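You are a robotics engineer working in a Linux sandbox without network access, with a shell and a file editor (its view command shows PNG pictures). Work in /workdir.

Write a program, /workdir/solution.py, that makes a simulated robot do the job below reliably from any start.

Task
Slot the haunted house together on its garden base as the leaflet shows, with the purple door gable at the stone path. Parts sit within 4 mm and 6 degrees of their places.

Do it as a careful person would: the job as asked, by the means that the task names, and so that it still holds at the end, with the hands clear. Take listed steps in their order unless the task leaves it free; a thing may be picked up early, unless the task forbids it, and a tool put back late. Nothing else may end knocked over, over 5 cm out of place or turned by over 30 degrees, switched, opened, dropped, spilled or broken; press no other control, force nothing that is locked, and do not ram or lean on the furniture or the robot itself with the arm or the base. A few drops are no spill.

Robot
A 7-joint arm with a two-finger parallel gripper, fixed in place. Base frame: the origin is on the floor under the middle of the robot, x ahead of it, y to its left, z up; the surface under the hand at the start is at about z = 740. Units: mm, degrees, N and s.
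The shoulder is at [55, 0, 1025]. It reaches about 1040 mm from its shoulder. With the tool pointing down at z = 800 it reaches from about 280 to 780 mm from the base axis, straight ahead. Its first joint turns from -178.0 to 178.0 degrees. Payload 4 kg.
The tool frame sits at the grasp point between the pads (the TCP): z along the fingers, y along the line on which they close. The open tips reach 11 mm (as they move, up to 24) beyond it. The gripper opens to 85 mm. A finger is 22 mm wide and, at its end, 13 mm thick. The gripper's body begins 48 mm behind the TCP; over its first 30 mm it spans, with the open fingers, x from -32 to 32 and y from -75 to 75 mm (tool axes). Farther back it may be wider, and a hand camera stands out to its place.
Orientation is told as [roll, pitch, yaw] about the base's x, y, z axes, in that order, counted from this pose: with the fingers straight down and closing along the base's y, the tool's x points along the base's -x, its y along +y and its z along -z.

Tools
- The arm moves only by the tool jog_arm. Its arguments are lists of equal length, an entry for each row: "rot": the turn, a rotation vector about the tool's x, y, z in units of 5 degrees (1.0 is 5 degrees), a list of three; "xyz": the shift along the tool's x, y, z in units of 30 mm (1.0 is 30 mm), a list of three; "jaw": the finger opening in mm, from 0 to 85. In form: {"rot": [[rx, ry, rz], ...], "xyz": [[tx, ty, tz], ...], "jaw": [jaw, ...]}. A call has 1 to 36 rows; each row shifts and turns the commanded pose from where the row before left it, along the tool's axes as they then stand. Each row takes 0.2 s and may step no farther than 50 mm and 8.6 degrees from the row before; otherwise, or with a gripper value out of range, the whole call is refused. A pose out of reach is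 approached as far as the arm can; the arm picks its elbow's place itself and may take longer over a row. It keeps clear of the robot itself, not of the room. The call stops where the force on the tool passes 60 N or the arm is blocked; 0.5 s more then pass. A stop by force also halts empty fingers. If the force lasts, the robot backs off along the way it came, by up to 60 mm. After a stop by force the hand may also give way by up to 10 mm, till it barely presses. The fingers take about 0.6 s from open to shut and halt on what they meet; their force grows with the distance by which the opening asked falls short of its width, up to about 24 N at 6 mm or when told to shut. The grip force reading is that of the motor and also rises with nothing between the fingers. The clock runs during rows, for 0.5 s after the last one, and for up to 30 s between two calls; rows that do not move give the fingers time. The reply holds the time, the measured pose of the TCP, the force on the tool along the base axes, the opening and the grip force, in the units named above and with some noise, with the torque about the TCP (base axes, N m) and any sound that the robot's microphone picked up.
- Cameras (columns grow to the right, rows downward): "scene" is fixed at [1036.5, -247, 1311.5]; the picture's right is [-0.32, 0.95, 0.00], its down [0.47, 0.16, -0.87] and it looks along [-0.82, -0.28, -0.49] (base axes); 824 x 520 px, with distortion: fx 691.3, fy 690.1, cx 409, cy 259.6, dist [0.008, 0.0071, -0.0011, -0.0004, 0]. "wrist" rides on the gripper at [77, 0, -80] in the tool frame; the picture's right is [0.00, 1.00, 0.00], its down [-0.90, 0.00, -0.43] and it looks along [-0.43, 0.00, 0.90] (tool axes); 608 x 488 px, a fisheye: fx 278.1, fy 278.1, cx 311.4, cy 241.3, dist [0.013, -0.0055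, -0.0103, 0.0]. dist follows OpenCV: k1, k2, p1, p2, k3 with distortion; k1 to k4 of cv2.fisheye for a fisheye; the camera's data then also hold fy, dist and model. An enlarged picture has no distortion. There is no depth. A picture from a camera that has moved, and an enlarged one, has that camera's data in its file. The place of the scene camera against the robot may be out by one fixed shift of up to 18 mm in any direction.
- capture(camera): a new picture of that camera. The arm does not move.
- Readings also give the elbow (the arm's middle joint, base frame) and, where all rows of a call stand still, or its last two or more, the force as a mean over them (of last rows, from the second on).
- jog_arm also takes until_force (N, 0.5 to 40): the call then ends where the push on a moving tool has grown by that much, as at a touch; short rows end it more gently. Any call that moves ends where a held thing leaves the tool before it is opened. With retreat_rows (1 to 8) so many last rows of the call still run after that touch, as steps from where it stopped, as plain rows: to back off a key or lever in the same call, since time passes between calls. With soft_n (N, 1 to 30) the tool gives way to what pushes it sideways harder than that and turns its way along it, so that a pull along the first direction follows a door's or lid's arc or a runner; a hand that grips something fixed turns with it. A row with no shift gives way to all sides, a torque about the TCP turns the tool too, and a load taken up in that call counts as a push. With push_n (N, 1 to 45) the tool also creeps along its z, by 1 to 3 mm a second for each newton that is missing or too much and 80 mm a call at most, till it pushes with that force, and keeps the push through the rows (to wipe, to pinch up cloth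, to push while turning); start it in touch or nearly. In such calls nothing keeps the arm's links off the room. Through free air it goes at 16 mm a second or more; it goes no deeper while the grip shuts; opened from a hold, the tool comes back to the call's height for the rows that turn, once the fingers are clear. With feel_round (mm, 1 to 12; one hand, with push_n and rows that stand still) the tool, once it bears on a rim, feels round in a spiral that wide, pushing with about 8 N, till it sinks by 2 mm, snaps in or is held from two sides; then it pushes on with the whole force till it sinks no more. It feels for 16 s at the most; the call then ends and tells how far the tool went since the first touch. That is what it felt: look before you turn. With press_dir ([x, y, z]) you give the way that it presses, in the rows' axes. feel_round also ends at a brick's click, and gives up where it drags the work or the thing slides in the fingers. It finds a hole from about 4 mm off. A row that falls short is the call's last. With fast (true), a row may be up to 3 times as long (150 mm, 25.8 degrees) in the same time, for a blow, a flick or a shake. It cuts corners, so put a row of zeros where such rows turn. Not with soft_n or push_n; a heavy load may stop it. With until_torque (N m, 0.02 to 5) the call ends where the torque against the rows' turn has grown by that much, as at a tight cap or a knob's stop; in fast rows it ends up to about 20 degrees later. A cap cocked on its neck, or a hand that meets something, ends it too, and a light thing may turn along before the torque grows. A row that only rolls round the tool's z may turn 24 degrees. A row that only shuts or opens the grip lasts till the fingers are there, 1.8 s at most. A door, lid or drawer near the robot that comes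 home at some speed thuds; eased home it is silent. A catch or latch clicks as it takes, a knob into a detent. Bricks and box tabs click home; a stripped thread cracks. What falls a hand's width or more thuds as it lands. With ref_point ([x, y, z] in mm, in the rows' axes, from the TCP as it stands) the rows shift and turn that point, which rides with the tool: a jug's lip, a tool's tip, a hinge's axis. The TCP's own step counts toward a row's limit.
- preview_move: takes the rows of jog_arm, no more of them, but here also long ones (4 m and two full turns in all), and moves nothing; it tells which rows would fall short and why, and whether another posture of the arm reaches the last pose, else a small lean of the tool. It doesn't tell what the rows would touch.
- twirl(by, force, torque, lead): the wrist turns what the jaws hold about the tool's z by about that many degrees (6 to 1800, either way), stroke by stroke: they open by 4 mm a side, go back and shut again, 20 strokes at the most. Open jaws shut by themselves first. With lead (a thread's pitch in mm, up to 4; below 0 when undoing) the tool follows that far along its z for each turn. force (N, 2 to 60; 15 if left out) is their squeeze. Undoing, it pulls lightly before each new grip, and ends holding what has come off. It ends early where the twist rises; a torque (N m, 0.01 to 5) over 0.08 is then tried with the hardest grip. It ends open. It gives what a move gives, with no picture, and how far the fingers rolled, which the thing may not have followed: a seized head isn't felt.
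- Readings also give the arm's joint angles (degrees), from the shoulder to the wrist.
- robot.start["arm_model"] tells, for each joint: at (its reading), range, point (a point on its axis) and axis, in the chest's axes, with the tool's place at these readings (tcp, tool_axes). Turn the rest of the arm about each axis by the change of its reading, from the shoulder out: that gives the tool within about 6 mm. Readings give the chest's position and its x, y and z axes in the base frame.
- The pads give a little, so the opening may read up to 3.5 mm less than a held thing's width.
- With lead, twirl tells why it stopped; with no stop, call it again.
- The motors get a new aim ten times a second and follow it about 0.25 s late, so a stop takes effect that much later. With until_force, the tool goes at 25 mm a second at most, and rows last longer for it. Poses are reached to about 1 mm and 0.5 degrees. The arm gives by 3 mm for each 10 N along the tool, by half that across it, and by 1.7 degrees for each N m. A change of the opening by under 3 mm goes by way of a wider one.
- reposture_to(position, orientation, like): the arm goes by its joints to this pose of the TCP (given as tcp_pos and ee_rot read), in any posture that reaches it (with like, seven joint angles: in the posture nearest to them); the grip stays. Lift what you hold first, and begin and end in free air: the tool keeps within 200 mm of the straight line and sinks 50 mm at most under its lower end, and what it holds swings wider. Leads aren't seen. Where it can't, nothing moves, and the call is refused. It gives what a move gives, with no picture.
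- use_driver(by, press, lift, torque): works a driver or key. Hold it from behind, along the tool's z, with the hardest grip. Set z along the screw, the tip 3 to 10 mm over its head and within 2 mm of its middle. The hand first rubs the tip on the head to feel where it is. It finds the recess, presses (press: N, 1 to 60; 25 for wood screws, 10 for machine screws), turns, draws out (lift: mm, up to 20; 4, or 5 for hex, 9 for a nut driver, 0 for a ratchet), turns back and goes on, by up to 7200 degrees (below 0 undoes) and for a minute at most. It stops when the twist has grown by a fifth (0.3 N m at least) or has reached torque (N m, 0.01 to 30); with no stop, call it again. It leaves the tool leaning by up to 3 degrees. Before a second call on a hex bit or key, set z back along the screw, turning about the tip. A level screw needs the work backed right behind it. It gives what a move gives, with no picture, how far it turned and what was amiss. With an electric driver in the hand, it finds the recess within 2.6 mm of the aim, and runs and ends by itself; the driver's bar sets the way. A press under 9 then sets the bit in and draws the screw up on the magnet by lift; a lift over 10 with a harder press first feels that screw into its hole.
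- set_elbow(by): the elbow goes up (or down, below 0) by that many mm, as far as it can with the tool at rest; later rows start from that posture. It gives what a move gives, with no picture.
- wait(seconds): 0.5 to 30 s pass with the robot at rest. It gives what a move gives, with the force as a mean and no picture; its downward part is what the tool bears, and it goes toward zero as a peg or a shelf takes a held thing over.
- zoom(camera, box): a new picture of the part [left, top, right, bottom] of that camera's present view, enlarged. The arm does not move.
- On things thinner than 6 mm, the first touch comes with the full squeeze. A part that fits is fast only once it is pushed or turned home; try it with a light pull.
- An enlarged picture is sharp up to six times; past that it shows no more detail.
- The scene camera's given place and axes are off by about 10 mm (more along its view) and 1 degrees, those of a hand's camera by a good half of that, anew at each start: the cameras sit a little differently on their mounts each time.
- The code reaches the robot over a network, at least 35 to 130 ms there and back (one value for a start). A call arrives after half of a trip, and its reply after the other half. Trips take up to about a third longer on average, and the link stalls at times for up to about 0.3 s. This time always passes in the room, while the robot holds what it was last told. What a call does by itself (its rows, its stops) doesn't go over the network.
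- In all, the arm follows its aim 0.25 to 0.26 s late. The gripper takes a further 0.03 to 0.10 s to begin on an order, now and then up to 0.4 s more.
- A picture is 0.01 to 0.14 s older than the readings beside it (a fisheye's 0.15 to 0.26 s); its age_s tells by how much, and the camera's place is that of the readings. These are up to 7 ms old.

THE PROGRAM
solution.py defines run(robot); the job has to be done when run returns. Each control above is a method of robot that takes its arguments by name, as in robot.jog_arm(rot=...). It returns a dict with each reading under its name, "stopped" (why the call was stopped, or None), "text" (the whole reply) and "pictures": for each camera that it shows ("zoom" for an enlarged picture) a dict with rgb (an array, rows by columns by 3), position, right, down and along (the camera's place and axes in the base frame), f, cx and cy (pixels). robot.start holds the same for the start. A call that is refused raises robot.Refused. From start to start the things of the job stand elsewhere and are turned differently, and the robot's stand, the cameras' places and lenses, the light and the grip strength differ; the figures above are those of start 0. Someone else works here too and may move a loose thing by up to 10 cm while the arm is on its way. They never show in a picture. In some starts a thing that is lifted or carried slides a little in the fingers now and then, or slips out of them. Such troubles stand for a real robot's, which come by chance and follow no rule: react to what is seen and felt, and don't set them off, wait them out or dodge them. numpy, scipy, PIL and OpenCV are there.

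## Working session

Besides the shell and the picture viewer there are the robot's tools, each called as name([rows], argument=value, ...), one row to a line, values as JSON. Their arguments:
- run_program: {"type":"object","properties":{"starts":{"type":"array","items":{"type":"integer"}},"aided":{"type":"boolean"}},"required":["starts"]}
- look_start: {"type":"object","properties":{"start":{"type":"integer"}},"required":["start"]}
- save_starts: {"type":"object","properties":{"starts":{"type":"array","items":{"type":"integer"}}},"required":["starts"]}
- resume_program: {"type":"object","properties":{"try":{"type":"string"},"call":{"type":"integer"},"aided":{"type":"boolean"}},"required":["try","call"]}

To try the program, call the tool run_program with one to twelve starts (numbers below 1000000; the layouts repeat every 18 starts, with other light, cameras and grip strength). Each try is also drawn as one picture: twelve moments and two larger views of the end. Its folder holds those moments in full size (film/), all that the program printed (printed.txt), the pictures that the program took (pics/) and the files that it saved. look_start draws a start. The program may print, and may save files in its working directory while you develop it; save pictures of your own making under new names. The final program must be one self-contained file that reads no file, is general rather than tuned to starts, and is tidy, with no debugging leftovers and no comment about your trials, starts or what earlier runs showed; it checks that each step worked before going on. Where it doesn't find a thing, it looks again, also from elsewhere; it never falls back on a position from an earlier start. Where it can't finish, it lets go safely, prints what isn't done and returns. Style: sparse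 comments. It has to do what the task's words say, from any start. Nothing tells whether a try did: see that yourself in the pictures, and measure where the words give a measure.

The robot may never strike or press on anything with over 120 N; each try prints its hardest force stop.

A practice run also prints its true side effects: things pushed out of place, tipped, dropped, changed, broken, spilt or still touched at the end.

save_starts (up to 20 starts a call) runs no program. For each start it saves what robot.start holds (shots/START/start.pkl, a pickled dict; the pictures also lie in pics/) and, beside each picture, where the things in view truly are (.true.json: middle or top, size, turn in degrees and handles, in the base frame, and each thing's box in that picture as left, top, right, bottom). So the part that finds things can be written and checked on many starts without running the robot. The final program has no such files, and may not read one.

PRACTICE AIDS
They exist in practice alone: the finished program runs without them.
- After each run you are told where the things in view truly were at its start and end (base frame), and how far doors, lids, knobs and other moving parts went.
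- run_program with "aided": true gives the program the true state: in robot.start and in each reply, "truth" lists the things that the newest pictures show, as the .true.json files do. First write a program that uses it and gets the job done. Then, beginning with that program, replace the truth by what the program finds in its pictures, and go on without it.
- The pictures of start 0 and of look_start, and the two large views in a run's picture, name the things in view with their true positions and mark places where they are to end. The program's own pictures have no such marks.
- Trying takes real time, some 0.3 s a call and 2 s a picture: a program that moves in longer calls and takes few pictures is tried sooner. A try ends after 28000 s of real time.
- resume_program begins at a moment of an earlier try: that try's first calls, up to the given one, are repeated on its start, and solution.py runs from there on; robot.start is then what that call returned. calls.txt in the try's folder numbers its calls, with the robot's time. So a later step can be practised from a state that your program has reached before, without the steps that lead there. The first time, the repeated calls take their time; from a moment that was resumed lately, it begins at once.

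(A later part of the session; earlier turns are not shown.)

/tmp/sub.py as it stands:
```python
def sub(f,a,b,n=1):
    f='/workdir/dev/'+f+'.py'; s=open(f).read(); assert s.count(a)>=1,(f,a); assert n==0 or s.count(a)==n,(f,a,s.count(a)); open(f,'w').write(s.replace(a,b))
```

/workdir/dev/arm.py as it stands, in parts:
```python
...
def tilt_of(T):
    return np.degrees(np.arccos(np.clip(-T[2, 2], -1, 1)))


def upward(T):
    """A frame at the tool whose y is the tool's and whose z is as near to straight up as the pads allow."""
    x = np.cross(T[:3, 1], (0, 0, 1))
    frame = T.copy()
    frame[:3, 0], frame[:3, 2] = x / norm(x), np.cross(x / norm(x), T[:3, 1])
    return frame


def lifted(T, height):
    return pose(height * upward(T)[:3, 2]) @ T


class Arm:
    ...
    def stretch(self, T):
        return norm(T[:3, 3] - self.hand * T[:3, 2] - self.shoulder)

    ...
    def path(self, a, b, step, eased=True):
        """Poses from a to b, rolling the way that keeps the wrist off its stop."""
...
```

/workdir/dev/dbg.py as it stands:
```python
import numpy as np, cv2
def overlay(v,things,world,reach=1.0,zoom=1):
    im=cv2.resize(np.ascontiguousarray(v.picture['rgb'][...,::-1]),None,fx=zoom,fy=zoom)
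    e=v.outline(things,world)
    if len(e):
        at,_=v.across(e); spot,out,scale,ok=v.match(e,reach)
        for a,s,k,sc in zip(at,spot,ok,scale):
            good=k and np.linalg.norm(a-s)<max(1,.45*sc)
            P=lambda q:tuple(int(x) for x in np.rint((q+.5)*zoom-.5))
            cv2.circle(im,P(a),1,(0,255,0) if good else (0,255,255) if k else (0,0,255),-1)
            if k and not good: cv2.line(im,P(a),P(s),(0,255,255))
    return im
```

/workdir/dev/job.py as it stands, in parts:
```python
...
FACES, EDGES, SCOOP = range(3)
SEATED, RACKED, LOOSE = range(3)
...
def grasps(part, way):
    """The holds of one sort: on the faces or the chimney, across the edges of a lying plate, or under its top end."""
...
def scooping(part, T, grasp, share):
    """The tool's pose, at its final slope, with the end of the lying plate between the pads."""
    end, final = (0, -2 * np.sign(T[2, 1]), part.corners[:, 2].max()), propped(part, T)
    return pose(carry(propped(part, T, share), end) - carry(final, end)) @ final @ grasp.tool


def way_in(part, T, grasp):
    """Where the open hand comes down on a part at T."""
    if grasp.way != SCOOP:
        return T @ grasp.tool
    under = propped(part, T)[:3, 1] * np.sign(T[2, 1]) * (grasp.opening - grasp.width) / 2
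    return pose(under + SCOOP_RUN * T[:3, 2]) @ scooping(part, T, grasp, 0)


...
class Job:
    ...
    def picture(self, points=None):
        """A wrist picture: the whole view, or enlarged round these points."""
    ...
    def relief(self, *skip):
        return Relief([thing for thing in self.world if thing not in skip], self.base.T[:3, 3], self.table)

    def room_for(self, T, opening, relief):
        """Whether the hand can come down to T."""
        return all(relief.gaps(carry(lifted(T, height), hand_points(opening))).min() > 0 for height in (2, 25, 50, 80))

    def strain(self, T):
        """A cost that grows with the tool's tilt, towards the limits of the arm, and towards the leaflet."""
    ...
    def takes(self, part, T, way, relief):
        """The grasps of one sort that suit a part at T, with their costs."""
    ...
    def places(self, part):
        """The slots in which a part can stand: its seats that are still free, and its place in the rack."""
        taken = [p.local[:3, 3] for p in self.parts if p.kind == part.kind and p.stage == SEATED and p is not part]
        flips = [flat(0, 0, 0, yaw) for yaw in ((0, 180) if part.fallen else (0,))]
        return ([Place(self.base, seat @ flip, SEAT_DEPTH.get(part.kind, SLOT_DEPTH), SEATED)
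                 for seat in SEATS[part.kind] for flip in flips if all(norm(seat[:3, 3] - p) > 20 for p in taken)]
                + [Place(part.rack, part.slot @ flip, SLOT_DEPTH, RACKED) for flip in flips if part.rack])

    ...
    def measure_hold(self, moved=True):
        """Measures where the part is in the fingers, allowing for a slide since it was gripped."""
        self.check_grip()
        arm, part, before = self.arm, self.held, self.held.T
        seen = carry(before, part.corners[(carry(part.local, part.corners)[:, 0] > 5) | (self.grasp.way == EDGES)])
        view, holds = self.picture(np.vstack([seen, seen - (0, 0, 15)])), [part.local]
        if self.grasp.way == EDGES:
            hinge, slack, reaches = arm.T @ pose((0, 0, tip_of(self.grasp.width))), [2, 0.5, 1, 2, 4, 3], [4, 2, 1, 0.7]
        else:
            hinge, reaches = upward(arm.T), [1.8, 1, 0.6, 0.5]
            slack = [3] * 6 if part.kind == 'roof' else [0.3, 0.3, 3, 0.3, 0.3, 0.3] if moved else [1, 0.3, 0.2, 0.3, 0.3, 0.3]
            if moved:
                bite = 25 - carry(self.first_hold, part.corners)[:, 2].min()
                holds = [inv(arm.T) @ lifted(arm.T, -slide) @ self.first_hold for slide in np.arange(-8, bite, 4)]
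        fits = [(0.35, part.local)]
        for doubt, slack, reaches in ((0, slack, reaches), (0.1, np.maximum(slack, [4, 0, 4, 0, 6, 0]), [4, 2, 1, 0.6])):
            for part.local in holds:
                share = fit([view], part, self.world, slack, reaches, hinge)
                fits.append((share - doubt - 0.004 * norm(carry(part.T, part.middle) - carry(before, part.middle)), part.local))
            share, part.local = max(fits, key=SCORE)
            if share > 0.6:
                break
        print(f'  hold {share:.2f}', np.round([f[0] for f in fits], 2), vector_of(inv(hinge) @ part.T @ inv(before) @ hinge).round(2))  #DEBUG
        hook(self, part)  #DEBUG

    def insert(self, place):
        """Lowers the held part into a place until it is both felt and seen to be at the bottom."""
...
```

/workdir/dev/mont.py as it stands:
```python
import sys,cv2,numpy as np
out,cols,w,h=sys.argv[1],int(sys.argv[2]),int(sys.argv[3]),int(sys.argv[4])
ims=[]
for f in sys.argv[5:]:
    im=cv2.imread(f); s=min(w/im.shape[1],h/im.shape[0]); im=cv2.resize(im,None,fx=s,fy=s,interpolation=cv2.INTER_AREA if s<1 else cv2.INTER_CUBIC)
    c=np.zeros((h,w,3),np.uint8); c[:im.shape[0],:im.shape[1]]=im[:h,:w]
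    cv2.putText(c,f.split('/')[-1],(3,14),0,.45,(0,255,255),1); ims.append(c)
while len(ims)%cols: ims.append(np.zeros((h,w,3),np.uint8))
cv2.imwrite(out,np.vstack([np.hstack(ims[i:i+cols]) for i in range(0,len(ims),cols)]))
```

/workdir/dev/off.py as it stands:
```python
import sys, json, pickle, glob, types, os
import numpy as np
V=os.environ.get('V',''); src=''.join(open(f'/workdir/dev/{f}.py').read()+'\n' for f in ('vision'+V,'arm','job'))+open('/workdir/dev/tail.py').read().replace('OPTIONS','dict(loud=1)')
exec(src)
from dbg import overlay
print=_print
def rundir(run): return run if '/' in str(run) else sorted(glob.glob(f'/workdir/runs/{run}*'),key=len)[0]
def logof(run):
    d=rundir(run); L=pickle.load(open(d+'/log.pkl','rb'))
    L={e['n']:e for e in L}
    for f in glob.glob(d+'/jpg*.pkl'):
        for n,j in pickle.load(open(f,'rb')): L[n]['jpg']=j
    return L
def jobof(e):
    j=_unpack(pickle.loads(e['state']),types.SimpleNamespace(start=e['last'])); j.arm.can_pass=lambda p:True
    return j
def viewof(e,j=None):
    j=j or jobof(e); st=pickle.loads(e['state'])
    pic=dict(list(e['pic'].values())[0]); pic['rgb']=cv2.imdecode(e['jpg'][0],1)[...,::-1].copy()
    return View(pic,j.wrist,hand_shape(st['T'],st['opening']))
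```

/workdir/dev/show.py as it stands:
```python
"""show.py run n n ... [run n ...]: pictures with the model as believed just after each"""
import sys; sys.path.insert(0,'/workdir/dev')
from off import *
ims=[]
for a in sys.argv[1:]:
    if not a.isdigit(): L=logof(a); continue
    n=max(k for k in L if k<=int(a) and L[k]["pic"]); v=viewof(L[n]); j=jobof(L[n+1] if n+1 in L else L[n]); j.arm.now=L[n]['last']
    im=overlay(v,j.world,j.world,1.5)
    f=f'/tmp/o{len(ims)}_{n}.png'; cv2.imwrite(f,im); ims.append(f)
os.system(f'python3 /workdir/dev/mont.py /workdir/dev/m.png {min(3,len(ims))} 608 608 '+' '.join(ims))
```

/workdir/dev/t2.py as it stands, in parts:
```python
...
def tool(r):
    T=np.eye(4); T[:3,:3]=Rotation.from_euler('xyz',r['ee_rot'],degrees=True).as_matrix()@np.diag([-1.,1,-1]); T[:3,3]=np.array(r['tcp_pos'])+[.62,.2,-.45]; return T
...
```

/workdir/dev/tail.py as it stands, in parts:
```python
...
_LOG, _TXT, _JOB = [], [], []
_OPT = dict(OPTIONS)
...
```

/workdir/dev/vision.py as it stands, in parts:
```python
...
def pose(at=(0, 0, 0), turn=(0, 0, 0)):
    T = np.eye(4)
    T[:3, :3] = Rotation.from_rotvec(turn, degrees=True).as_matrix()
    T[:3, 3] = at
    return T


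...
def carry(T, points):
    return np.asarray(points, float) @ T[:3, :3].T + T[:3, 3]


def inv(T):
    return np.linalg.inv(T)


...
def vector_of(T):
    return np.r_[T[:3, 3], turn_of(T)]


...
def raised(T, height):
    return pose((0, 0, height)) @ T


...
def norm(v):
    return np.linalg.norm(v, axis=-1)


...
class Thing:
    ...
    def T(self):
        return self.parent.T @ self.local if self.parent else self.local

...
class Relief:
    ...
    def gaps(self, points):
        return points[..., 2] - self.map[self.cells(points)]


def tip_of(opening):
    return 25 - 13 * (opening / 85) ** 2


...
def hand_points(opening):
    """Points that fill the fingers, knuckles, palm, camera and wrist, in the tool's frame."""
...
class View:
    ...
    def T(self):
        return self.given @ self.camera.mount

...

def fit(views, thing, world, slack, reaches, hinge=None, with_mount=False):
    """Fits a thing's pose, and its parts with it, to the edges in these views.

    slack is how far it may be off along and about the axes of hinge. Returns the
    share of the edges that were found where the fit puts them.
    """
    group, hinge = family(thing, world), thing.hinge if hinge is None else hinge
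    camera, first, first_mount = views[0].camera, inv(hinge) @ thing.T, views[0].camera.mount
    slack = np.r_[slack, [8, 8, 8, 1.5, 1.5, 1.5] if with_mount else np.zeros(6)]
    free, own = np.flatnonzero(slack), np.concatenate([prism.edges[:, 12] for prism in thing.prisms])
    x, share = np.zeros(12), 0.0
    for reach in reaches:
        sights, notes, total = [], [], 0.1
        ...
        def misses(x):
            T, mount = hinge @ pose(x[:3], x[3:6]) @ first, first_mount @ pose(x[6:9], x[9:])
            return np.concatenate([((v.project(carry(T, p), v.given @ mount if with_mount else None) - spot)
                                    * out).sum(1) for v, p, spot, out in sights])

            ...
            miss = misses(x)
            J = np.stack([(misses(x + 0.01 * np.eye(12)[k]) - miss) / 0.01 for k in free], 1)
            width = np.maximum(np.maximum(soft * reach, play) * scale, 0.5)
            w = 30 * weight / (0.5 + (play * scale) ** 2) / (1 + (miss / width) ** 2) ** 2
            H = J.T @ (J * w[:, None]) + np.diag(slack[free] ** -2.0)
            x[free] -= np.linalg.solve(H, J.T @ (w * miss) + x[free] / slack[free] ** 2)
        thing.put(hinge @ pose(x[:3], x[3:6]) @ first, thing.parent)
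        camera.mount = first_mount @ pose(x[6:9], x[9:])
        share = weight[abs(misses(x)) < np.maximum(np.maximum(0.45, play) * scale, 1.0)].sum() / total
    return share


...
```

View /workdir/dev/m.png

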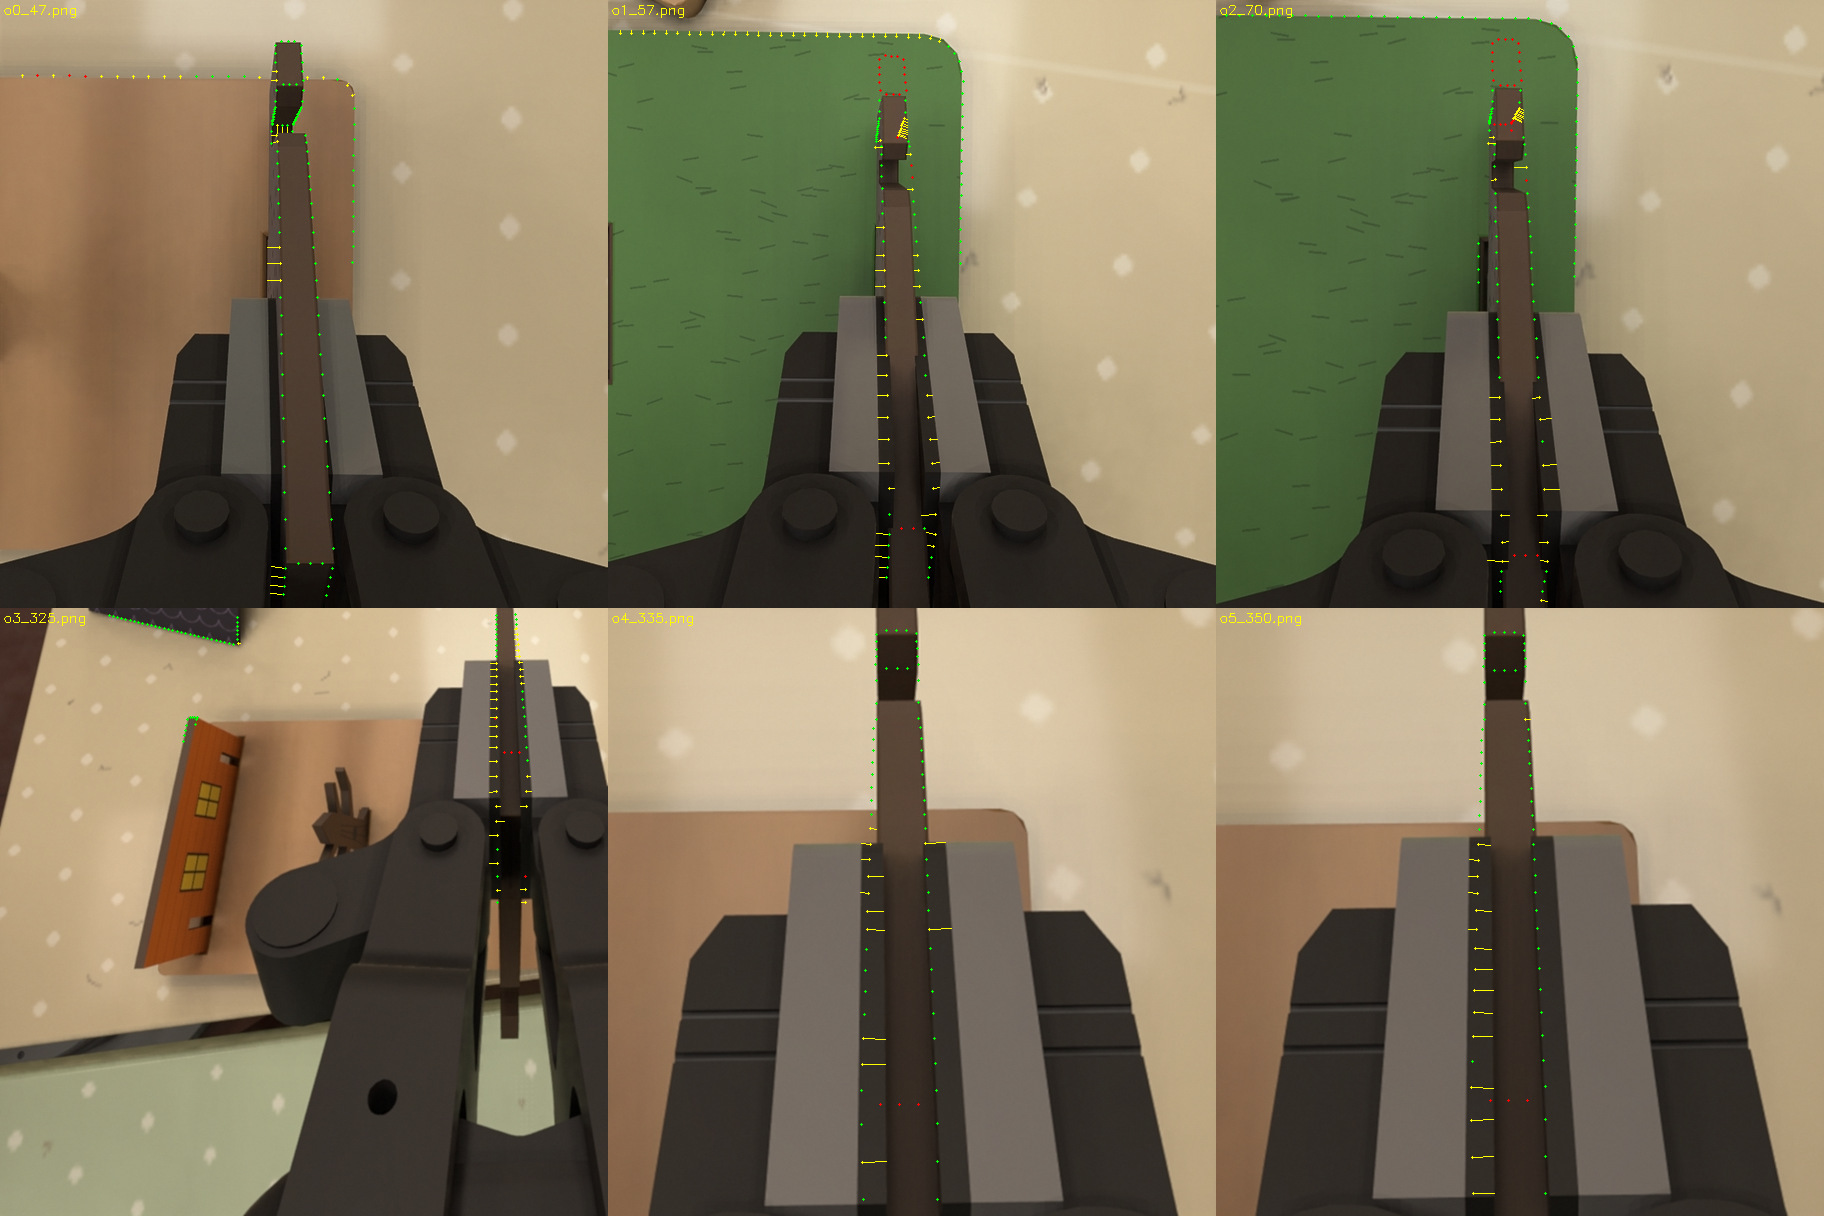

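```bash
cd /workdir; python3 - <<'EOF'
exec(open('/tmp/sub.py').read())
sub('vision',"def fit(views, thing, world, slack, reaches, hinge=None, with_mount=False):","def fit(views, thing, world, slack, reaches, hinge=None, with_mount=False, within=0.45):")
sub('vision',"    share of the edges that were found where the fit puts them.","    share of the edges that were found within so many mm of where the fit puts them.")
sub('vision',"share = weight[abs(misses(x)) < np.maximum(np.maximum(0.45, play) * scale, 1.0)].sum() / total","share = (weight / (1 + (misses(x) / np.maximum(np.maximum(within, play) * scale, 1.0)) ** 4)).sum() / total")
s=open('/workdir/dev/job.py').read()
a=s.index("        view, holds = self.picture(np.vstack([seen, seen - (0, 0, 15)])), [part.local]"); b=s.index("        print(f'  hold {share")
s=s[:a]+'''        view, holds = self.picture(np.vstack([seen, seen - (0, 0, 15)])), [part.local]
        hinge, reaches, within = upward(arm.T), [1.8, 1, 0.6, 0.5], 0.45
        if self.grasp.way == EDGES:
            hinge, slack, reaches = arm.T @ pose((0, 0, tip_of(self.grasp.width))), [2, 0.5, 1, 2, 4, 3], [4, 2, 1, 0.7]
        elif part.kind == 'roof':
            slack = [3] * 6
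        else:
            slack, within = [0.3, 0.3, 3, 0.3, 0.3, 0.3] if moved else [1, 0.3, 0.2, 0.3, 0.3, 0.3], 0.1
        if moved and self.grasp.way != EDGES:
            bite = 25 - carry(self.first_hold, part.corners)[:, 2].min()
            holds = [inv(arm.T) @ lifted(arm.T, -slide) @ self.first_hold for slide in np.arange(-8, bite, 4)]
        aside = [pose((x, 0, 0)) @ hold for hold in holds for x in (-7, 7)]
        loose, fits = (np.maximum(slack, [4, 0, 4, 0, 6, 0]), [4, 2, 1, 0.5]), [(0.35, part.local)]
        for doubt, enough, guesses, freedom in ((0, 0.8, holds, (slack, reaches)), (0.06, 0.5, holds, loose), (0.15, 0, aside, loose)):
            for part.local in guesses:
                share = fit([view], part, self.world, *freedom, hinge, within=within)
                fits.append((share - doubt - 0.004 * norm(carry(part.T, part.middle) - carry(before, part.middle)), part.local))
            share, part.local = max(fits, key=SCORE)
            if share > enough:
                break
'''+s[b:]
s=s.replace("np.round([f[0] for f in fits], 2)","len(fits), np.round([f[0] for f in fits][:16], 2)")
open('/workdir/dev/job.py','w').write(s)
EOF
cat > dev/k6.py <<'EOF'
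import sys,re; sys.path.insert(0,'/workdir/dev')
from off import *
import off
off._OPT['loud']=0
C=pickle.load(open('/tmp/holds.pkl','rb'))
rng=np.random.default_rng(0)
sel=[c for c in C if c['moved'] and c['kind']!='roof']
sel=[c for c in sel if rng.random()<(0.6 if c['flag'] else 0.4)]
sel+=[c for c in C if c['kind']=='roof' or not c['moved']][::4]
R=[]
for c in sel[int(sys.argv[1])::2]:
    j=jobof(c['e']); v=viewof(c['e'],j); p=j.held; arm=j.arm
    j.picture=lambda pts:v; j.check_grip=lambda:0
    t=time.time(); j.measure_hold(c['moved'])
    mid=carry(p.T,p.middle); d=(mid-arm.offset-c['t']['centre'])@p.T[:3,:3]
    R.append(dict({k:c[k] for k in ('run','n','kind','way','lean','flag','moved')},d=d,tilt=np.degrees(np.arccos(min(1,p.T[2,2])))-c['t']['tilt'],txt=off._TXT[-1],time=time.time()-t))
pickle.dump(R,open(f'/tmp/holdres{sys.argv[1]}.pkl','wb'))
EOF
cat > dev/k7.py <<'EOF'
import pickle,numpy as np
R=sum([pickle.load(open(f'/tmp/holdres{i}.pkl','rb')) for i in (0,1)],[])
G={}
for r in R:
    k=('first ' if not r['moved'] else '')+('scoop' if r['way']==2 else 'faces')+' '+('gable' if 'gable' in r['kind'] else r['kind'] if r['kind'] in('side','roof') else 'small')+(' lean' if r['lean']>10 and r['way']==0 else '')
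    d=r['d']-(-.3,0,-.7); bad=abs(d[0])>2 or abs(d[2])>3 or abs(r['tilt'])>1.6
    G.setdefault(k,[]).append((abs(d[0]),abs(d[2]),abs(r['tilt']),bad,float(r['txt'].split()[3]),r['time']))
    if bad: print(r['run'],r['n'],k,r['lean'],d.round(1),round(r['tilt'],1),r['txt'][8:25])
for k,v in sorted(G.items()): print(f'{k:24s}',len(v),np.mean(v,0).round(2),int(np.sum(v,0)[3]))
EOF
export OMP_NUM_THREADS=1; time (python3 dev/k6.py 0 & python3 dev/k6.py 1; wait); python3 dev/k7.py
```

```text
  hold 0.79 33 [0.35 0.6  0.61 0.76 0.76 0.46 0.34 0.27 0.19 0.14 0.08 0.06 0.05 0.06 0.08 0.09] [ 1.74  0.03 -7.64 -0.06  0.52 -0.05]
  hold 0.77 33 [0.35 0.57 0.58 0.71 0.71 0.71 0.48 0.2  0.14 0.1  0.07 0.03 0.04 0.05 0.07 0.08] [ 1.46 -0.07 -6.44 -0.19  0.13  0.07]Traceback (most recent call last):
  File "/workdir/dev/k6.py", line 16, in <module>
    R.append(dict({k:c[k] for k in ('run','n','kind','way','lean','flag','moved')},d=d,tilt=np.degrees(np.arccos(min(1,p.T[2,2])))-c['t']['tilt'],txt=off._TXT[-1],time=time.time()-t))
                                                                                                                                                      ~~~~~~~~^^^^
IndexError: list index out of range
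Traceback (most recent call last):
  File "/workdir/dev/k6.py", line 16, in <module>
    R.append(dict({k:c[k] for k in ('run','n','kind','way','lean','flag','moved')},d=d,tilt=np.degrees(np.arccos(min(1,p.T[2,2])))-c['t']['tilt'],txt=off._TXT[-1],time=time.time()-t))
                                                                                                                                                      ~~~~~~~~^^^^
IndexError: list index out of range

real	0m6.095s
user	0m10.877s
sys	0m0.563s
Traceback (most recent call last):
  File "/workdir/dev/k7.py", line 2, in <module>
    R=sum([pickle.load(open(f'/tmp/holdres{i}.pkl','rb')) for i in (0,1)],[])
                       ~~~~^^^^^^^^^^^^^^^^^^^^^^^^^^^^^
FileNotFoundError: [Errno 2] No such file or directory: '/tmp/holdres0.pkl'
```

```bash
cd /workdir; sed -i "s/^off._OPT\['loud'\]=0/off.print=lambda *a:off._TXT.append('[0 0s] '+' '.join(map(str,a)))/" dev/k6.py; export OMP_NUM_THREADS=1; time (python3 dev/k6.py 0 & python3 dev/k6.py 1; wait); python3 dev/k7.py
```

```text
021_start125 45 faces gable lean 16 [-0.5 -1.2  3.2] 0.1  hold 0.81 16 [0.
021_start133 81 faces side 0 [ 1.2  0.  -3.4] 0.2  hold 0.87 11 [0.
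022_start123 350 faces gable lean 52 [7.9 0.5 6.3] 0.2  hold 0.51 29 [0.
022_start123 369 faces gable lean 52 [ 6.9 -0.   6.9] -8.6  hold 0.40 57 [ 0
022_start123 384 faces gable lean 52 [ 7.1 -0.3  0.9] 2.0  hold 0.51 29 [0.
024_start145 116 scoop gable 1 [-0.6 -0.2 -3.3] -0.3  hold 0.75 13 [0.
025_start179 180 scoop gable 0 [-0.2 -1.1 -3.4] 0.3  hold 0.74 17 [0.
025_start179 200 scoop gable 0 [-1.3 -1.4 -5.1] 1.1  hold 0.64 17 [0.
029_start218 261 scoop small 50 [ 1.5 -3.4  0.2] -6.8  hold 0.35 21 [0.
029_start218 283 scoop small 0 [ 2.3  0.4 -2.1] -0.6  hold 0.75 11 [0.
030_start243 370 scoop small 50 [ 2.3 -0.5 -2.5] -1.9  hold 0.35 21 [0.
030_start243 385 scoop small 0 [ 1.9 -0.4  3.9] -0.6  hold 0.46 29 [0.
021_start128 113 faces side 0 [-0.1 -0.4  3.1] 0.2  hold 0.87 11 [0.
022_start123 335 faces gable lean 52 [7.4 0.6 6. ] 0.0  hold 0.53 29 [0.
022_start123 357 faces gable lean 52 [9.2 0.2 5.6] -7.0  hold 0.48 57 [0.
022_start123 373 faces gable lean 52 [7.1 0.7 5.5] 1.1  hold 0.54 29 [0.
022_start123 399 faces gable lean 52 [9.1 0.2 9.8] -3.9  hold 0.40 57 [ 0
023_start149 106 scoop gable 50 [-0.8 -0.8 -3.6] -0.4  hold 0.79 13 [0.
024_start145 119 scoop gable 1 [-0.6 -0.3 -3. ] -0.3  hold 0.74 13 [0.
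024_start145 126 scoop gable 1 [ 0.2 -0.1 -3.3] 0.3  hold 0.76 13 [0.
025_start154 82 scoop gable 50 [-0.7  0.4 -3.9] -0.6  hold 0.86 6 [0.3
025_start154 94 scoop gable 0 [-0.3  0.4 -3.2] 0.3  hold 0.89 5 [0.3
025_start154 245 scoop gable 0 [-0.4  0.4  3.2] 0.6  hold 0.61 13 [0.
029_start226 57 faces gable 4 [0.5 0.1 3.8] 0.1  hold 0.75 33 [ 0
030_start230 382 scoop small 50 [-0.3 -0.9 -0. ] -1.8  hold 0.35 21 [ 0
030_start237 54 faces gable lean 12 [-0.1 -0.4  4.7] 0.3  hold 0.79 33 [0.
030_start243 372 scoop small 50 [ 1.2 -0.5  3.1] -0.4  hold 0.41 29 [0.
faces gable              92 [0.64 0.98 0.27 0.01 0.86 1.81] 1
faces gable lean         137 [0.78 1.09 0.43 0.07 0.79 2.24] 9
faces roof               22 [0.36 0.51 0.36 0.   0.89 0.75] 0
faces side               80 [0.43 0.94 0.23 0.02 0.86 0.92] 2
faces side lean          1 [0.83 1.18 0.34 0.   0.72 2.11] 0
faces small              77 [0.38 0.66 0.26 0.   0.64 2.4 ] 0
faces small lean         9 [0.42 0.9  0.17 0.   0.67 1.99] 0
first faces gable        18 [0.5  0.73 0.26 0.   0.83 0.11] 0
first faces gable lean   22 [0.47 0.58 0.17 0.   0.85 0.1 ] 0
first faces roof         8 [0.29 0.46 0.43 0.   0.89 0.08] 0
first faces side         19 [0.47 0.43 0.21 0.   0.85 0.09] 0
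first faces small        18 [0.54 0.62 0.27 0.   0.59 0.17] 0
first faces small lean   2 [0.08 1.13 0.4  0.   0.55 0.17] 0
scoop gable              60 [0.56 1.81 0.35 0.15 0.79 0.78] 9
scoop side               5 [0.29 1.69 0.25 0.   0.86 0.42] 0
scoop small              31 [0.79 1.27 0.71 0.19 0.55 1.34] 6
real	7m38.783s
user	15m4.590s
sys	0m1.163s
```

```bash
cd /workdir; for d in runs/*; do f=$d/dbg.txt; [ -f $f ] || f=$d/printed.txt; [ -f $f ] || continue; awk -v d=$d '/DROP/ && !/gave/ {last=NR} /slipped|slid in/ { if (!(last && NR-last<4)) print d, $0 }' $f; done | cut -c1-110; ls runs | cut -c1-3 | uniq -c | tr '\n' ' '
```

```text
runs/015_start17 [174 293s] Setback: the ghost slid in the fingers
runs/015_start17 [255 422s] Setback: the tree slid in the fingers
runs/015_start2 [201 364s] Setback: the door gable slid in the fingers
runs/015_start4 [175 289s] Setback: the ghost slid in the fingers
runs/016_start11 [32 58s] Setback: the window gable slipped
runs/016_start3 [35 63s] Setback: the window gable slipped
runs/016_start5 [32 60s] Setback: the window gable slipped
runs/016_start8 [34 61s] Setback: the window gable slipped
runs/019_start114 [315 601s] Setback: the ghost slipped
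runs/020_start1003 Setback: the ghost slid in the fingers
runs/023_start143 [127 295s] Setback: the door gable slipped
runs/024_start150 [881 1628s] Setback: the window gable slipped
runs/026_start1009 Setback: the window gable slid in the fingers
runs/026_start1009 Setback: the ghost slid in the fingers
runs/026_start1012 Setback: the window gable slid in the fingers
runs/029_start218 [105 188s] Setback: the side slid in the fingers
runs/029_start221 [108 181s] Setback: the side slid in the fingers
runs/029_start221 [123 202s] Setback: the side slid in the fingers
runs/030_start231 [554 1166s] Setback: the ghost slid in the fingers
runs/030_start237 [112 211s] Setback: the side slid in the fingers
runs/030_start243 [77 141s] Setback: the side slid in the fingers
      1 002       1 003       1 004       1 005       1 006       1 007       1 008       1 009       1 010       4 011      12 012       1 013       2 014       8 015       8 016       8 017       1 018       8 019       6 020      12 021       1 022       8 023      12 024      12 025      12 026       1 027       1 028      12 029      12 030 
```

```bash
cd /workdir; for r in 029_start212 029_start216 029_start218 030_start231 030_start212; do echo == $r; grep -n -E "Setback|DROP|!!|Setting|Stopped" -B3 runs/$r/dbg.txt | grep -v truth | cut -c1-150 | head -24; done
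```

```text
== 029_start212
64-[89 148s]   hold 0.93 [0.35 0.92 0.93 0.93 0.93 0.6  0.52 0.48 0.43 0.4  0.39] [ 0.05  0.38 -0.06  0.   -0.02 -0.25]
66:[90 152s]     !! stopped in row 11: the held thing left the tool; the commanded pose is now the measured one
67:[90 152s]     !! 90 heard: thud
68:[90 152s] Setback: the arm was stopped in row 11: the held thing left the tool; the commanded pose is now the measured one
69-[100 166s] hunt side 0.17+-0.24 0.13+-0.26 0.14+-0.26 0.17+-0.26 0.11+-0.27 0.12+-0.27 0.14+-0.27 0.13+-0.28 0.11+-0.24 0.11+-0.24 0.09+-0.24 0.09+
70-[108 194s] hunt side 0.12+-0.06 0.09+-0.06 0.12+-0.08 0.00+-0.08 0.14+-0.08 0.15+-0.09 0.18+-0.09 0.16+-0.09 0.09+-0.06 0.08+-0.06 0.06+-0.06 0.06+
71-[116 226s] hunt side 0.14+-0.01 0.00+-0.01 0.10+-0.01 0.00+-0.02 0.00+-0.02 0.00+-0.02 0.13+-0.02 0.00+-0.03 0.13+-0.01 0.13+-0.01 0.00+-0.01 0.00+
72:[116 226s] Stopped: the side was not found again
== 029_start216
144-[181 286s]   hold 0.86 [0.35 0.56 0.61 0.86 0.76 0.62 0.56 0.46 0.38 0.34 0.39 0.18 0.32] [-0.07 -0.14  0.19 -0.04  0.04  0.02]
146:[182 292s]     !! 182 heard: thud
147-[183 292s]   relocate base 0.83 [ 0.49 -0.46  0.    0.    0.    0.03]
148:[184 293s]     !! stopped in row 1: the held thing left the tool; the commanded pose is now the measured one
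149:[184 293s] Setback: the arm was stopped in row 1: the held thing left the tool; the commanded pose is now the measured one
--
159-[209 364s]   hold 0.85 [0.35 0.66 0.66 0.85 0.48 0.62 0.44] [-0.12  0.18  0.17  0.01  0.28 -0.03]
161-[211 367s]   relocate base 0.90 [0.73 0.01 0.   0.   0.   0.02]
162:[212 372s]     !! stopped in row 20: the held thing left the tool; the commanded pose is now the measured one
163:[212 372s]     !! 212 heard: thud
164:[212 372s] Setback: the arm was stopped in row 20: the held thing left the tool; the commanded pose is now the measured one
== 029_start218
76-[105 188s]   hold 0.85 [0.35 0.52 0.62 0.62 0.62 0.84 0.84 0.84 0.85 0.84 0.83] [  0.03   0.14 -18.08   0.35  -0.05  -0.01]
78:[105 188s] Setback: the side slid in the fingers
--
130-[173 291s]   hold 0.91 [0.35 0.6  0.89 0.91 0.91 0.59 0.55 0.35 0.32 0.26 0.19 0.16 0.17] [-0.13  0.09 -0.26  0.19  0.01 -0.01]
132:[174 295s]     !! stopped in row 9: the held thing left the tool; the commanded pose is now the measured one
133:[174 295s] Setback: the arm was stopped in row 9: the held thing left the tool; the commanded pose is now the measured one
--
145-[205 350s]   hold 0.89 [0.35 0.6  0.61 0.89 0.56 0.72 0.42 0.35 0.3  0.2  0.23 0.22 0.19] [-0.06 -0.4  -0.67  0.18 -0.    0.07]
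147:[206 354s]     !! stopped in row 17: the held thing left the tool; the commanded pose is now the measured one
148:[206 354s]     !! 206 heard: thud
149:[206 354s] Setback: the arm was stopped in row 17: the held thing left the tool; the commanded pose is now the measured one
== 030_start231
98-[135 243s]   hold 0.65 [0.35 0.45 0.49 0.65 0.63 0.63 0.63 0.43 0.42 0.36 0.29 0.1  0.16 0.17 0.19 0.26] [-0.07  0.13  0.97  0.06  0.04 -0.11]
100-[135 243s]   seated True [ 0.16 -0.03 12.52]
101:[136 247s] Setback: the door gable would not go in
--
154-[191 324s]   hold 0.69 [0.35 0.39 0.42 0.55 0.56 0.69 0.61 0.62 0.57 0.35 0.32 0.2  0.09 0.21 0.21 0.19] [ 0.04 -0.11  0.71 -0.   -0.01  0.06]
156-[191 324s]   seated True [ 2.83  0.15 15.53]
157:[192 328s] Setting the door gable down: the door gable would not go in
--
191-[250 453s]   hold 0.91 [0.35 0.89 0.89 0.89 0.91 0.89 0.56 0.49 0.5  0.43 0.32] [-0.34  0.21 -0.19  0.36  1.18 -0.33]
193:[251 457s]     !! stopped in row 10: the held thing left the tool; the commanded pose is now the measured one
194:[251 457s] Setback: the arm was stopped in row 10: the held thing left the tool; the commanded pose is now the measured one
--
307-[532 1116s] hunt side 0.92+1.19 0.67+1.06 0.07+1.19 0.03+1.19 0.03+1.19 0.07+1.19 0.03+1.19 0.03+1.19 0.03+1.19 0.03+1.19 0.07+1.19 0.07+1.19
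308-[540 1144s] inspect side 0.93 [ 422.6 -565.   757.2] [[-0.0, -0.0, 1.0], [-0.72, -0.69, -0.0]]
310:[540 1144s] DROP gave up side
311:[540 1144s] Setback: debug cap
--
322-[554 1166s]   hold 0.85 [0.35 0.44 0.54 0.43 0.61 0.58 0.85 0.5  0.48 0.26 0.34 0.3  0.15] [  0.07   0.16 -12.17   0.14  -0.11  -0.01]
324:[554 1166s] Setback: the ghost slid in the fingers
--
344-[583 1210s]   hold 0.91 [0.35 0.57 0.51 0.91 0.66 0.65 0.38 0.31 0.25 0.35 0.35 0.44 0.45] [-0.01 -0.07  0.22 -0.04  0.15  0.  ]
346:[586 1219s]     !! 586 heard: thud
347:[586 1219s] DROP ghost 2 0.43 [ 191. -597.  782.]
348:[589 1223s]     !! stopped in row 8: the held thing left the tool; the commanded pose is now the measured one
== 030_start212
64-[93 167s]   hold 0.92 [0.35 0.9  0.91 0.91 0.91 0.91 0.92 0.48 0.44 0.42 0.39] [ 0.19  0.06 -0.5  -0.09  0.   -0.01]
66:[95 174s]     !! 95 heard: thud
67:[95 174s] DROP side 1 0.68 [ 303. -593.  892.]
68:[97 176s] Setback: the side slipped
--
148-[219 408s]   hold 0.83 [0.35 0.17 0.41 0.43 0.83 0.82 0.82 0.4  0.23 0.25] [-0.43  0.16 -9.87  0.17 -0.15 -0.03]
150:[221 414s] DROP roof 1 0.33 [ 328. -525.  895.]
151:[223 416s] Setback: the roof slipped
--
182-[278 520s]   hold 0.91 [0.35 0.58 0.88 0.91 0.57 0.61 0.45 0.42 0.43 0.26 0.19 0.13] [-0.    0.08  0.25 -0.06 -0.05  0.01]
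184:[279 524s] DROP ghost 0 0.61 [ 560. -416.  935.]
185:[281 526s] Setback: the ghost slipped
--
227-[347 648s]   hold 0.85 [0.35 0.52 0.84 0.85 0.44 0.5  0.3  0.26 0.22 0.33 0.23 0.47 0.47 0.28 0.15 0.2  0.22] [ 0.13  0.49  0.53 -0.06  0.15 -0.16
229:[349 654s]     !! 349 heard: thud
230:[349 654s] DROP tree 1 0.11 [ 156. -538.  933.]
231:[351 656s] Setback: the tree slipped
```

```bash
cd /workdir; for d in runs/01[5-9]* runs/02* runs/03*; do f=$d/dbg.txt; [ -f $f ] || continue; awk -v d=$d '/ plan /{k=$4} /DROP/ && !/gave/ {last=NR} /Setback.*held thing left/ { if (!(last && NR-last<5)) print d, k, $1,$2 }' $f; done; grep -l "held thing left" runs/020*/printed.txt runs/026*/printed.txt; grep -v truth runs/030_start231/dbg.txt | sed -n '/^\[251/,/^\[540/p' | cut -c1-170
```

```text
runs/015_start10 window [26 59s]
runs/015_start10 window [48 96s]
runs/015_start10 window [100 196s]
runs/015_start12 window [26 54s]
runs/015_start17 ghost [201 339s]
runs/015_start2 window [29 62s]
runs/015_start2 window [117 220s]
runs/015_start2 window [144 269s]
runs/019_start111 window [79 156s]
runs/019_start111 door [238 467s]
runs/019_start114 door [84 159s]
runs/019_start116 window [128 205s]
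runs/019_start116 window [693 966s]
runs/021_start123 window [50 106s]
runs/021_start123 door [360 884s]
runs/023_start143 door [128 296s]
runs/023_start143 door [208 504s]
runs/023_start143 door [238 577s]
runs/023_start143 door [387 918s]
runs/024_start150 window [1002 1865s]
runs/024_start150 window [1413 2649s]
runs/024_start150 window [1438 2718s]
runs/024_start153 window [27 60s]
runs/025_start154 door [144 322s]
runs/025_start158 door [123 257s]
runs/025_start171 door [164 347s]
runs/025_start177 window [69 164s]
runs/025_start177 window [96 240s]
runs/029_start212 side [90 152s]
runs/029_start216 ghost [184 293s]
runs/029_start216 ghost [212 372s]
runs/029_start218 ghost [174 295s]
runs/029_start218 ghost [206 354s]
runs/030_start231 side [251 457s]
runs/030_start231 tree [782 1718s]
runs/020_start1002/printed.txt
runs/020_start1003/printed.txt
[251 457s]     !! stopped in row 10: the held thing left the tool; the commanded pose is now the measured one
[251 457s] Setback: the arm was stopped in row 10: the held thing left the tool; the commanded pose is now the measured one
[261 471s] hunt side 0.88+1.38 0.63+1.23 0.03+1.38 0.03+1.38 0.00+1.38 0.00+1.38 0.35+1.38
[269 499s] inspect side 0.74 [ 475.5 -502.6  757.3] [[-0.0, 0.01, 1.0], [-0.31, 0.95, -0.01]]
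[270 499s]     preview every row is in reach
[270 499s] plan side cost 283 stage 2>2 on rack way 1 70 at [52. 35.] tilt 1 0 stretch 634 705 twist -107 7
[274 523s]   at grip False [-0.09 -1.38 -0.24 -0.09  0.09 -0.04] [1.0, -0.4, 1.6]
[275 525s]   grip 69.9 24.5 [0.2, 0.4, 5.0]
[276 525s]   hold 0.89 [0.35 0.89] [-1.76  0.15  0.44 -0.7  -0.59  2.15]
[278 527s]   hold 0.87 [0.35 0.87] [ 0.3  -0.03 -0.04 -0.16  0.17 -0.13]
[281 539s]   laid 64.409296347583 [ 0.82  1.28 -0.69] 69.9
[291 553s] inspect side 0.89 [ 434.8 -534.1  757.5] [[0.0, -0.0, 1.0], [-0.73, -0.68, 0.0]]
[292 553s]     preview every row is in reach
[292 553s] plan side cost 310 stage 2>2 on rack way 1 70 at [ 0. 35.] tilt 0 0 stretch 655 680 twist 8 8
[297 579s]   at grip False [0.4  1.17 0.39 0.22 0.03 0.05] [0.1, 0.4, 2.0]
[298 580s]   grip 69.9 24.0 [-0.5, -0.9, 6.6]
[299 580s]   hold 0.83 [0.35 0.83] [ 1.74 -0.04 -0.09 -0.03  0.53  0.08]
[301 582s]   hold 0.83 [0.35 0.83] [-0.15 -0.29 -0.42 -0.04  0.04  0.  ]
[304 588s]   laid 12.000022446119488 [0.62 0.12 0.81] 69.9
[314 602s] inspect side 0.92 [ 443.  -559.7  757.7] [[0.0, -0.0, 1.0], [-0.73, -0.68, 0.0]]
[315 602s]     preview every row is in reach
[315 602s] plan side cost 389 stage 2>2 on rack way 1 70 at [ 0. 35.] tilt 0 0 stretch 681 686 twist 8 -17
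[318 624s]   at grip False [-0.48  0.54  0.19 -0.   -0.07  0.16] [-0.9, 0.9, 0.6]
[319 625s]   grip 69.9 19.8 [1.2, 0.3, 3.7]
[320 625s]   hold 0.91 [0.35 0.91] [ 1.72 -0.09  0.32  0.03  0.02 -0.16]
[322 627s]   hold 0.91 [0.35 0.91] [-0.39 -0.01  0.5   0.18  0.16  0.01]
[325 633s]   laid 12.000022446119488 [0.74 0.8  0.15] 69.9
[335 647s] inspect side 0.91 [ 446.5 -565.5  757.4] [[0.0, 0.0, 1.0], [-0.95, -0.31, 0.0]]
[336 647s]     preview every row is in reach
[336 647s] plan side cost 468 stage 2>2 on rack way 1 70 at [ 0. 35.] tilt 0 0 stretch 687 680 twist -16 8
[341 671s]   at grip False [-1.21  0.72  0.04 -0.05  0.19  0.05] [0.3, -0.2, 1.2]
[342 672s]   grip 69.9 24.3 [-0.4, 0.0, 5.7]
[343 672s]   hold 0.87 [0.35 0.87] [ 1.01 -0.39 -0.38  0.57  0.12  0.09]
[345 674s]   hold 0.83 [0.35 0.83] [ 0.18  0.63 -0.51  0.    0.02 -0.01]
[348 680s]   laid 12.000022446119374 [ 0.1  -0.46  1.56] 69.9
[358 694s] inspect side 0.86 [ 443.7 -558.7  757.4] [[0.01, -0.01, 1.0], [-0.73, -0.68, -0.0]]
[359 694s]     preview every row is in reach
[359 694s] plan side cost 549 stage 2>2 on rack way 1 70 at [ 0. 35.] tilt 1 0 stretch 684 686 twist 8 -17
[362 718s]   at grip False [ 0.33  0.77  0.01 -0.03  0.09 -0.03] [-0.6, -1.1, 1.1]
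[363 719s]   grip 70.5 20.4 [1.3, -0.4, 4.3]
[364 719s]   hold 0.92 [0.35 0.92] [ 0.32 -0.17  0.32 -0.47  0.53 -1.21]
[366 721s]   hold 0.92 [0.35 0.92] [ 0.2   0.16 -0.11 -0.12  0.14  0.03]
[369 727s]   laid 12.000022446119374 [-0.88  0.75 -0.02] 70.5
[379 741s] inspect side 0.88 [ 447.5 -564.9  757.2] [[0.01, 0.0, 1.0], [-0.95, -0.31, 0.01]]
[380 741s]     preview every row is in reach
[380 741s] plan side cost 629 stage 2>2 on rack way 1 70 at [ 0. 35.] tilt 0 0 stretch 687 680 twist -16 8
[385 764s]   at grip False [-0.26 -0.52 -0.28  0.11  0.01 -0.18] [-0.2, 0.4, 1.5]
[386 766s]   grip 69.8 24.6 [-0.3, 1.1, 3.3]
[387 766s]   hold 0.87 [0.35 0.87] [ 0.49 -0.13 -0.18  0.02  0.2  -0.05]
[389 768s]   hold 0.80 [0.35 0.8 ] [ 0.37  0.27 -0.02 -0.11 -0.1   0.02]
[392 774s]   laid 12.000022446119374 [-0.07  0.49  0.25] 69.8
[402 789s] inspect side 0.88 [ 444.2 -559.3  757.2] [[0.0, 0.01, 1.0], [-0.73, -0.68, 0.0]]
[403 789s]     preview every row is in reach
[403 789s] plan side cost 709 stage 2>2 on rack way 1 70 at [ 0. 35.] tilt 0 0 stretch 679 686 twist 9 -17
[408 809s]   at grip False [ 0.02  0.43 -0.48  0.07 -0.06  0.1 ] [-0.9, -0.5, 0.1]
[409 810s]   grip 70.1 20.0 [0.1, -0.7, 4.5]
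[410 810s]   hold 0.92 [0.35 0.92] [ 1.39 -0.23  0.07 -0.03 -0.34 -0.17]
[412 812s]   hold 0.93 [0.35 0.93] [ 0.15 -0.07 -0.12 -0.04  0.01  0.02]
[415 819s]   laid 12.000022446119374 [0.2  0.5  0.21] 70.1
[425 833s] inspect side 0.83 [ 446.4 -565.1  758. ] [[0.0, -0.0, 1.0], [-0.95, -0.31, 0.0]]
[426 833s]     preview every row is in reach
[426 833s] plan side cost 788 stage 2>2 on rack way 1 70 at [ 0. 35.] tilt 0 0 stretch 687 680 twist -16 8
[431 856s]   at grip False [ 0.29  0.21  0.32 -0.07  0.12 -0.25] [-0.1, 0.3, 1.4]
[432 858s]   grip 70.0 24.7 [-0.6, -0.4, 5.4]
[433 858s]   hold 0.87 [0.35 0.87] [ 0.81  0.35  0.51 -0.37  0.38 -0.24]
[435 860s]   hold 0.83 [0.35 0.83] [-0.09 -0.52  0.19  0.09 -0.07  0.01]
[438 865s]   laid 12.000022446119374 [0.55 0.65 0.32] 70.0
[448 880s] inspect side 0.87 [ 443.4 -560.   757.4] [[0.0, 0.0, 1.0], [-0.73, -0.68, 0.0]]
[448 880s] drag side 48 -266 [-19.  -5.   0.] [  1.   1.   2.   0.   0. -60.]
[451 894s]   touch [-0.6 -0.7 -0.5]
[452 899s]   dragged [-17.4  -5.6  -0.3] [1.8, 0.6, 5.5]
[463 916s] hunt side 0.94+1.27 0.68+1.17 0.06+1.27 0.06+1.27 0.06+1.27 0.06+1.27 0.03+1.27 0.03+1.27 0.03+1.27 0.03+1.27 0.13+1.27 0.13+1.27
[471 942s] inspect side 0.84 [ 433.8 -563.9  757.1] [[-0.0, -0.01, 1.0], [-0.73, -0.69, -0.01]]
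[471 942s] drag side 48 -264 [-17. -10.   0.] [  1.   1.   2.   0.   0. -60.]
[474 956s]   touch [-1.9  0.4 -0.1]
[475 961s]   dragged [-17.6  -9.5  -0.1] [1.4, 0.7, 6.0]
[486 978s] hunt side 0.91+0.71 0.64+0.66 0.91+0.65 0.64+0.44 0.08+0.71 0.08+0.71 0.08+0.71 0.08+0.71 0.02+0.71 0.02+0.71 0.02+0.71 0.02+0.71 0.06+0.71 0.06+0.71
[494 1011s] inspect side 0.88 [ 424.8 -569.8  757.7] [[0.0, -0.0, 1.0], [-0.72, -0.69, 0.0]]
[494 1011s] drag side 48 -266 [ 10. -17.   0.] [  1.   1.   2.   0.   0. -60.]
[497 1026s]   touch [-2.   0.  -0.7]
[498 1031s]   dragged [  8.8 -17.8  -0.5] [-1.7, 1.9, 5.2]
[509 1048s] hunt side 0.93+1.22 0.68+1.10 0.08+1.22 0.08+1.22 0.08+1.22 0.08+1.22 0.03+1.22 0.03+1.22 0.03+1.22 0.03+1.22 0.06+1.22 0.06+1.22
[517 1080s] inspect side 0.90 [ 431.1 -579.4  757.4] [[0.0, -0.0, 1.0], [-0.72, -0.69, 0.0]]
[517 1080s] drag side 48 -266 [-10.  17.   0.] [  1.   1.   2.   0.   0. -60.]
[520 1094s]   touch [-0.   0.7 -0.2]
[521 1099s]   dragged [-9.3 15.4 -0.2] [0.9, -1.9, 5.5]
[532 1116s] hunt side 0.92+1.19 0.67+1.06 0.07+1.19 0.03+1.19 0.03+1.19 0.07+1.19 0.03+1.19 0.03+1.19 0.03+1.19 0.03+1.19 0.07+1.19 0.07+1.19
[540 1144s] inspect side 0.93 [ 422.6 -565.   757.2] [[-0.0, -0.0, 1.0], [-0.72, -0.69, -0.0]]
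```

```bash
cd /workdir; cat > dev/t27.py <<'EOF'
import sys; sys.path.insert(0,'/workdir/dev')
from off import *
L=logof(sys.argv[1]); kind=sys.argv[2]
for n in map(int,sys.argv[3:]):
    j=jobof(L[n]); p=[q for q in j.parts if q.kind==kind and q.stage==LOOSE][0]; rel=j.relief(p)
    print(n,vector_of(p.hinge)[:3].round(1),p.T[:3,:3].round(2).tolist())
    for way in (FACES,SCOOP):
        tk=list(j.takes(p,p.T,way,rel)); print(' way',way,[round(c) for c,_ in tk][:10])
        for c,g in tk[:6]:
            for pl in j.places(p):
                give=pl.stand.T@pl.local@g.tool
                print('    ',round(c),pl.stand.kind,vector_of(pl.local).round(),'tilt',round(tilt_of(give)),'room',j.room_for(give,g.opening,rel),round(j.strain(raised(give,pl.depth+12))))
    for g in grasps(p,SCOOP):
        take=way_in(p,p.T,g)
        print('  scoop',g.tool[2,3].round(),round(tilt_of(take)),round(j.arm.stretch(take)),[[rel.gaps(carry(lifted(P,h),hand_points(g.opening))).min().round(1).item() for h in (2,25)] for P in [take]+[scooping(p,p.T,g,s) for s in (.3,1)]],round(j.strain(lifted(take,20))))
EOF
OMP_NUM_THREADS=1 python3 dev/t27.py 030_start231 side 292 315 336; OMP_NUM_THREADS=1 python3 dev/show.py 030_start231 255 260 287 310 331 335
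```

```text
292 [ 434.8 -534.1  757.5] [[0.68, 0.0, -0.73], [-0.73, -0.0, -0.68], [-0.0, 1.0, 0.0]]
 way 0 []
 way 2 []
  scoop 75.0 50 743 [[-42.7, -42.5], [-35.1, -34.8], [7.9, 7.9]] 339
  scoop 75.0 50 743 [[-62.8, -67.4], [-55.1, -59.7], [-7.5, -12.0]] 403
  scoop 81.0 50 745 [[-43.0, -33.0], [-35.3, -25.4], [7.4, 7.7]] 367
  scoop 81.0 50 745 [[-62.9, -67.5], [-55.6, -59.9], [-7.9, -15.4]] 430
  scoop 86.0 50 746 [[-42.3, -22.4], [-34.6, -14.8], [8.1, 8.6]] 389
  scoop 86.0 50 746 [[-65.4, -68.6], [-57.7, -61.0], [-9.3, -16.0]] 451
315 [ 443.  -559.7  757.7] [[0.68, 0.0, -0.73], [-0.73, -0.0, -0.68], [-0.0, 1.0, 0.0]]
 way 0 []
 way 2 []
  scoop 75.0 50 770 [[-26.6, -45.4], [-19.0, -37.8], [18.2, 24.6]] 647
  scoop 75.0 50 770 [[-75.9, -76.9], [-68.2, -69.3], [-20.2, -26.9]] 710
  scoop 81.0 50 772 [[-27.9, -45.9], [-20.3, -38.2], [23.8, 23.8]] 676
  scoop 81.0 50 772 [[-77.9, -77.1], [-70.3, -69.5], [-20.6, -27.1]] 738
  scoop 86.0 50 773 [[-26.1, -45.1], [-18.9, -37.5], [23.1, 22.7]] 697
  scoop 86.0 50 773 [[-76.9, -76.3], [-69.3, -68.7], [-22.0, -26.3]] 759
336 [ 446.5 -565.5  757.4] [[0.31, 0.0, -0.95], [-0.95, 0.0, -0.31], [0.0, 1.0, 0.0]]
 way 0 []
 way 2 []
  scoop 75.0 50 665 [[-62.8, -67.0], [-55.1, -61.5], [9.2, -12.0]] 26
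  scoop 75.0 50 665 [[-62.8, -67.0], [-55.1, -61.5], [11.0, -12.0]] 89
  scoop 81.0 50 666 [[-63.2, -69.6], [-55.6, -61.9], [9.0, -16.5]] 26
  scoop 81.0 50 666 [[-63.2, -69.6], [-55.6, -61.9], [9.4, -16.5]] 90
  scoop 86.0 50 666 [[-66.4, -68.8], [-58.8, -61.2], [-11.4, -15.7]] 26
  scoop 86.0 50 666 [[-66.4, -68.8], [-58.8, -61.2], [-11.4, -15.7]] 91
```

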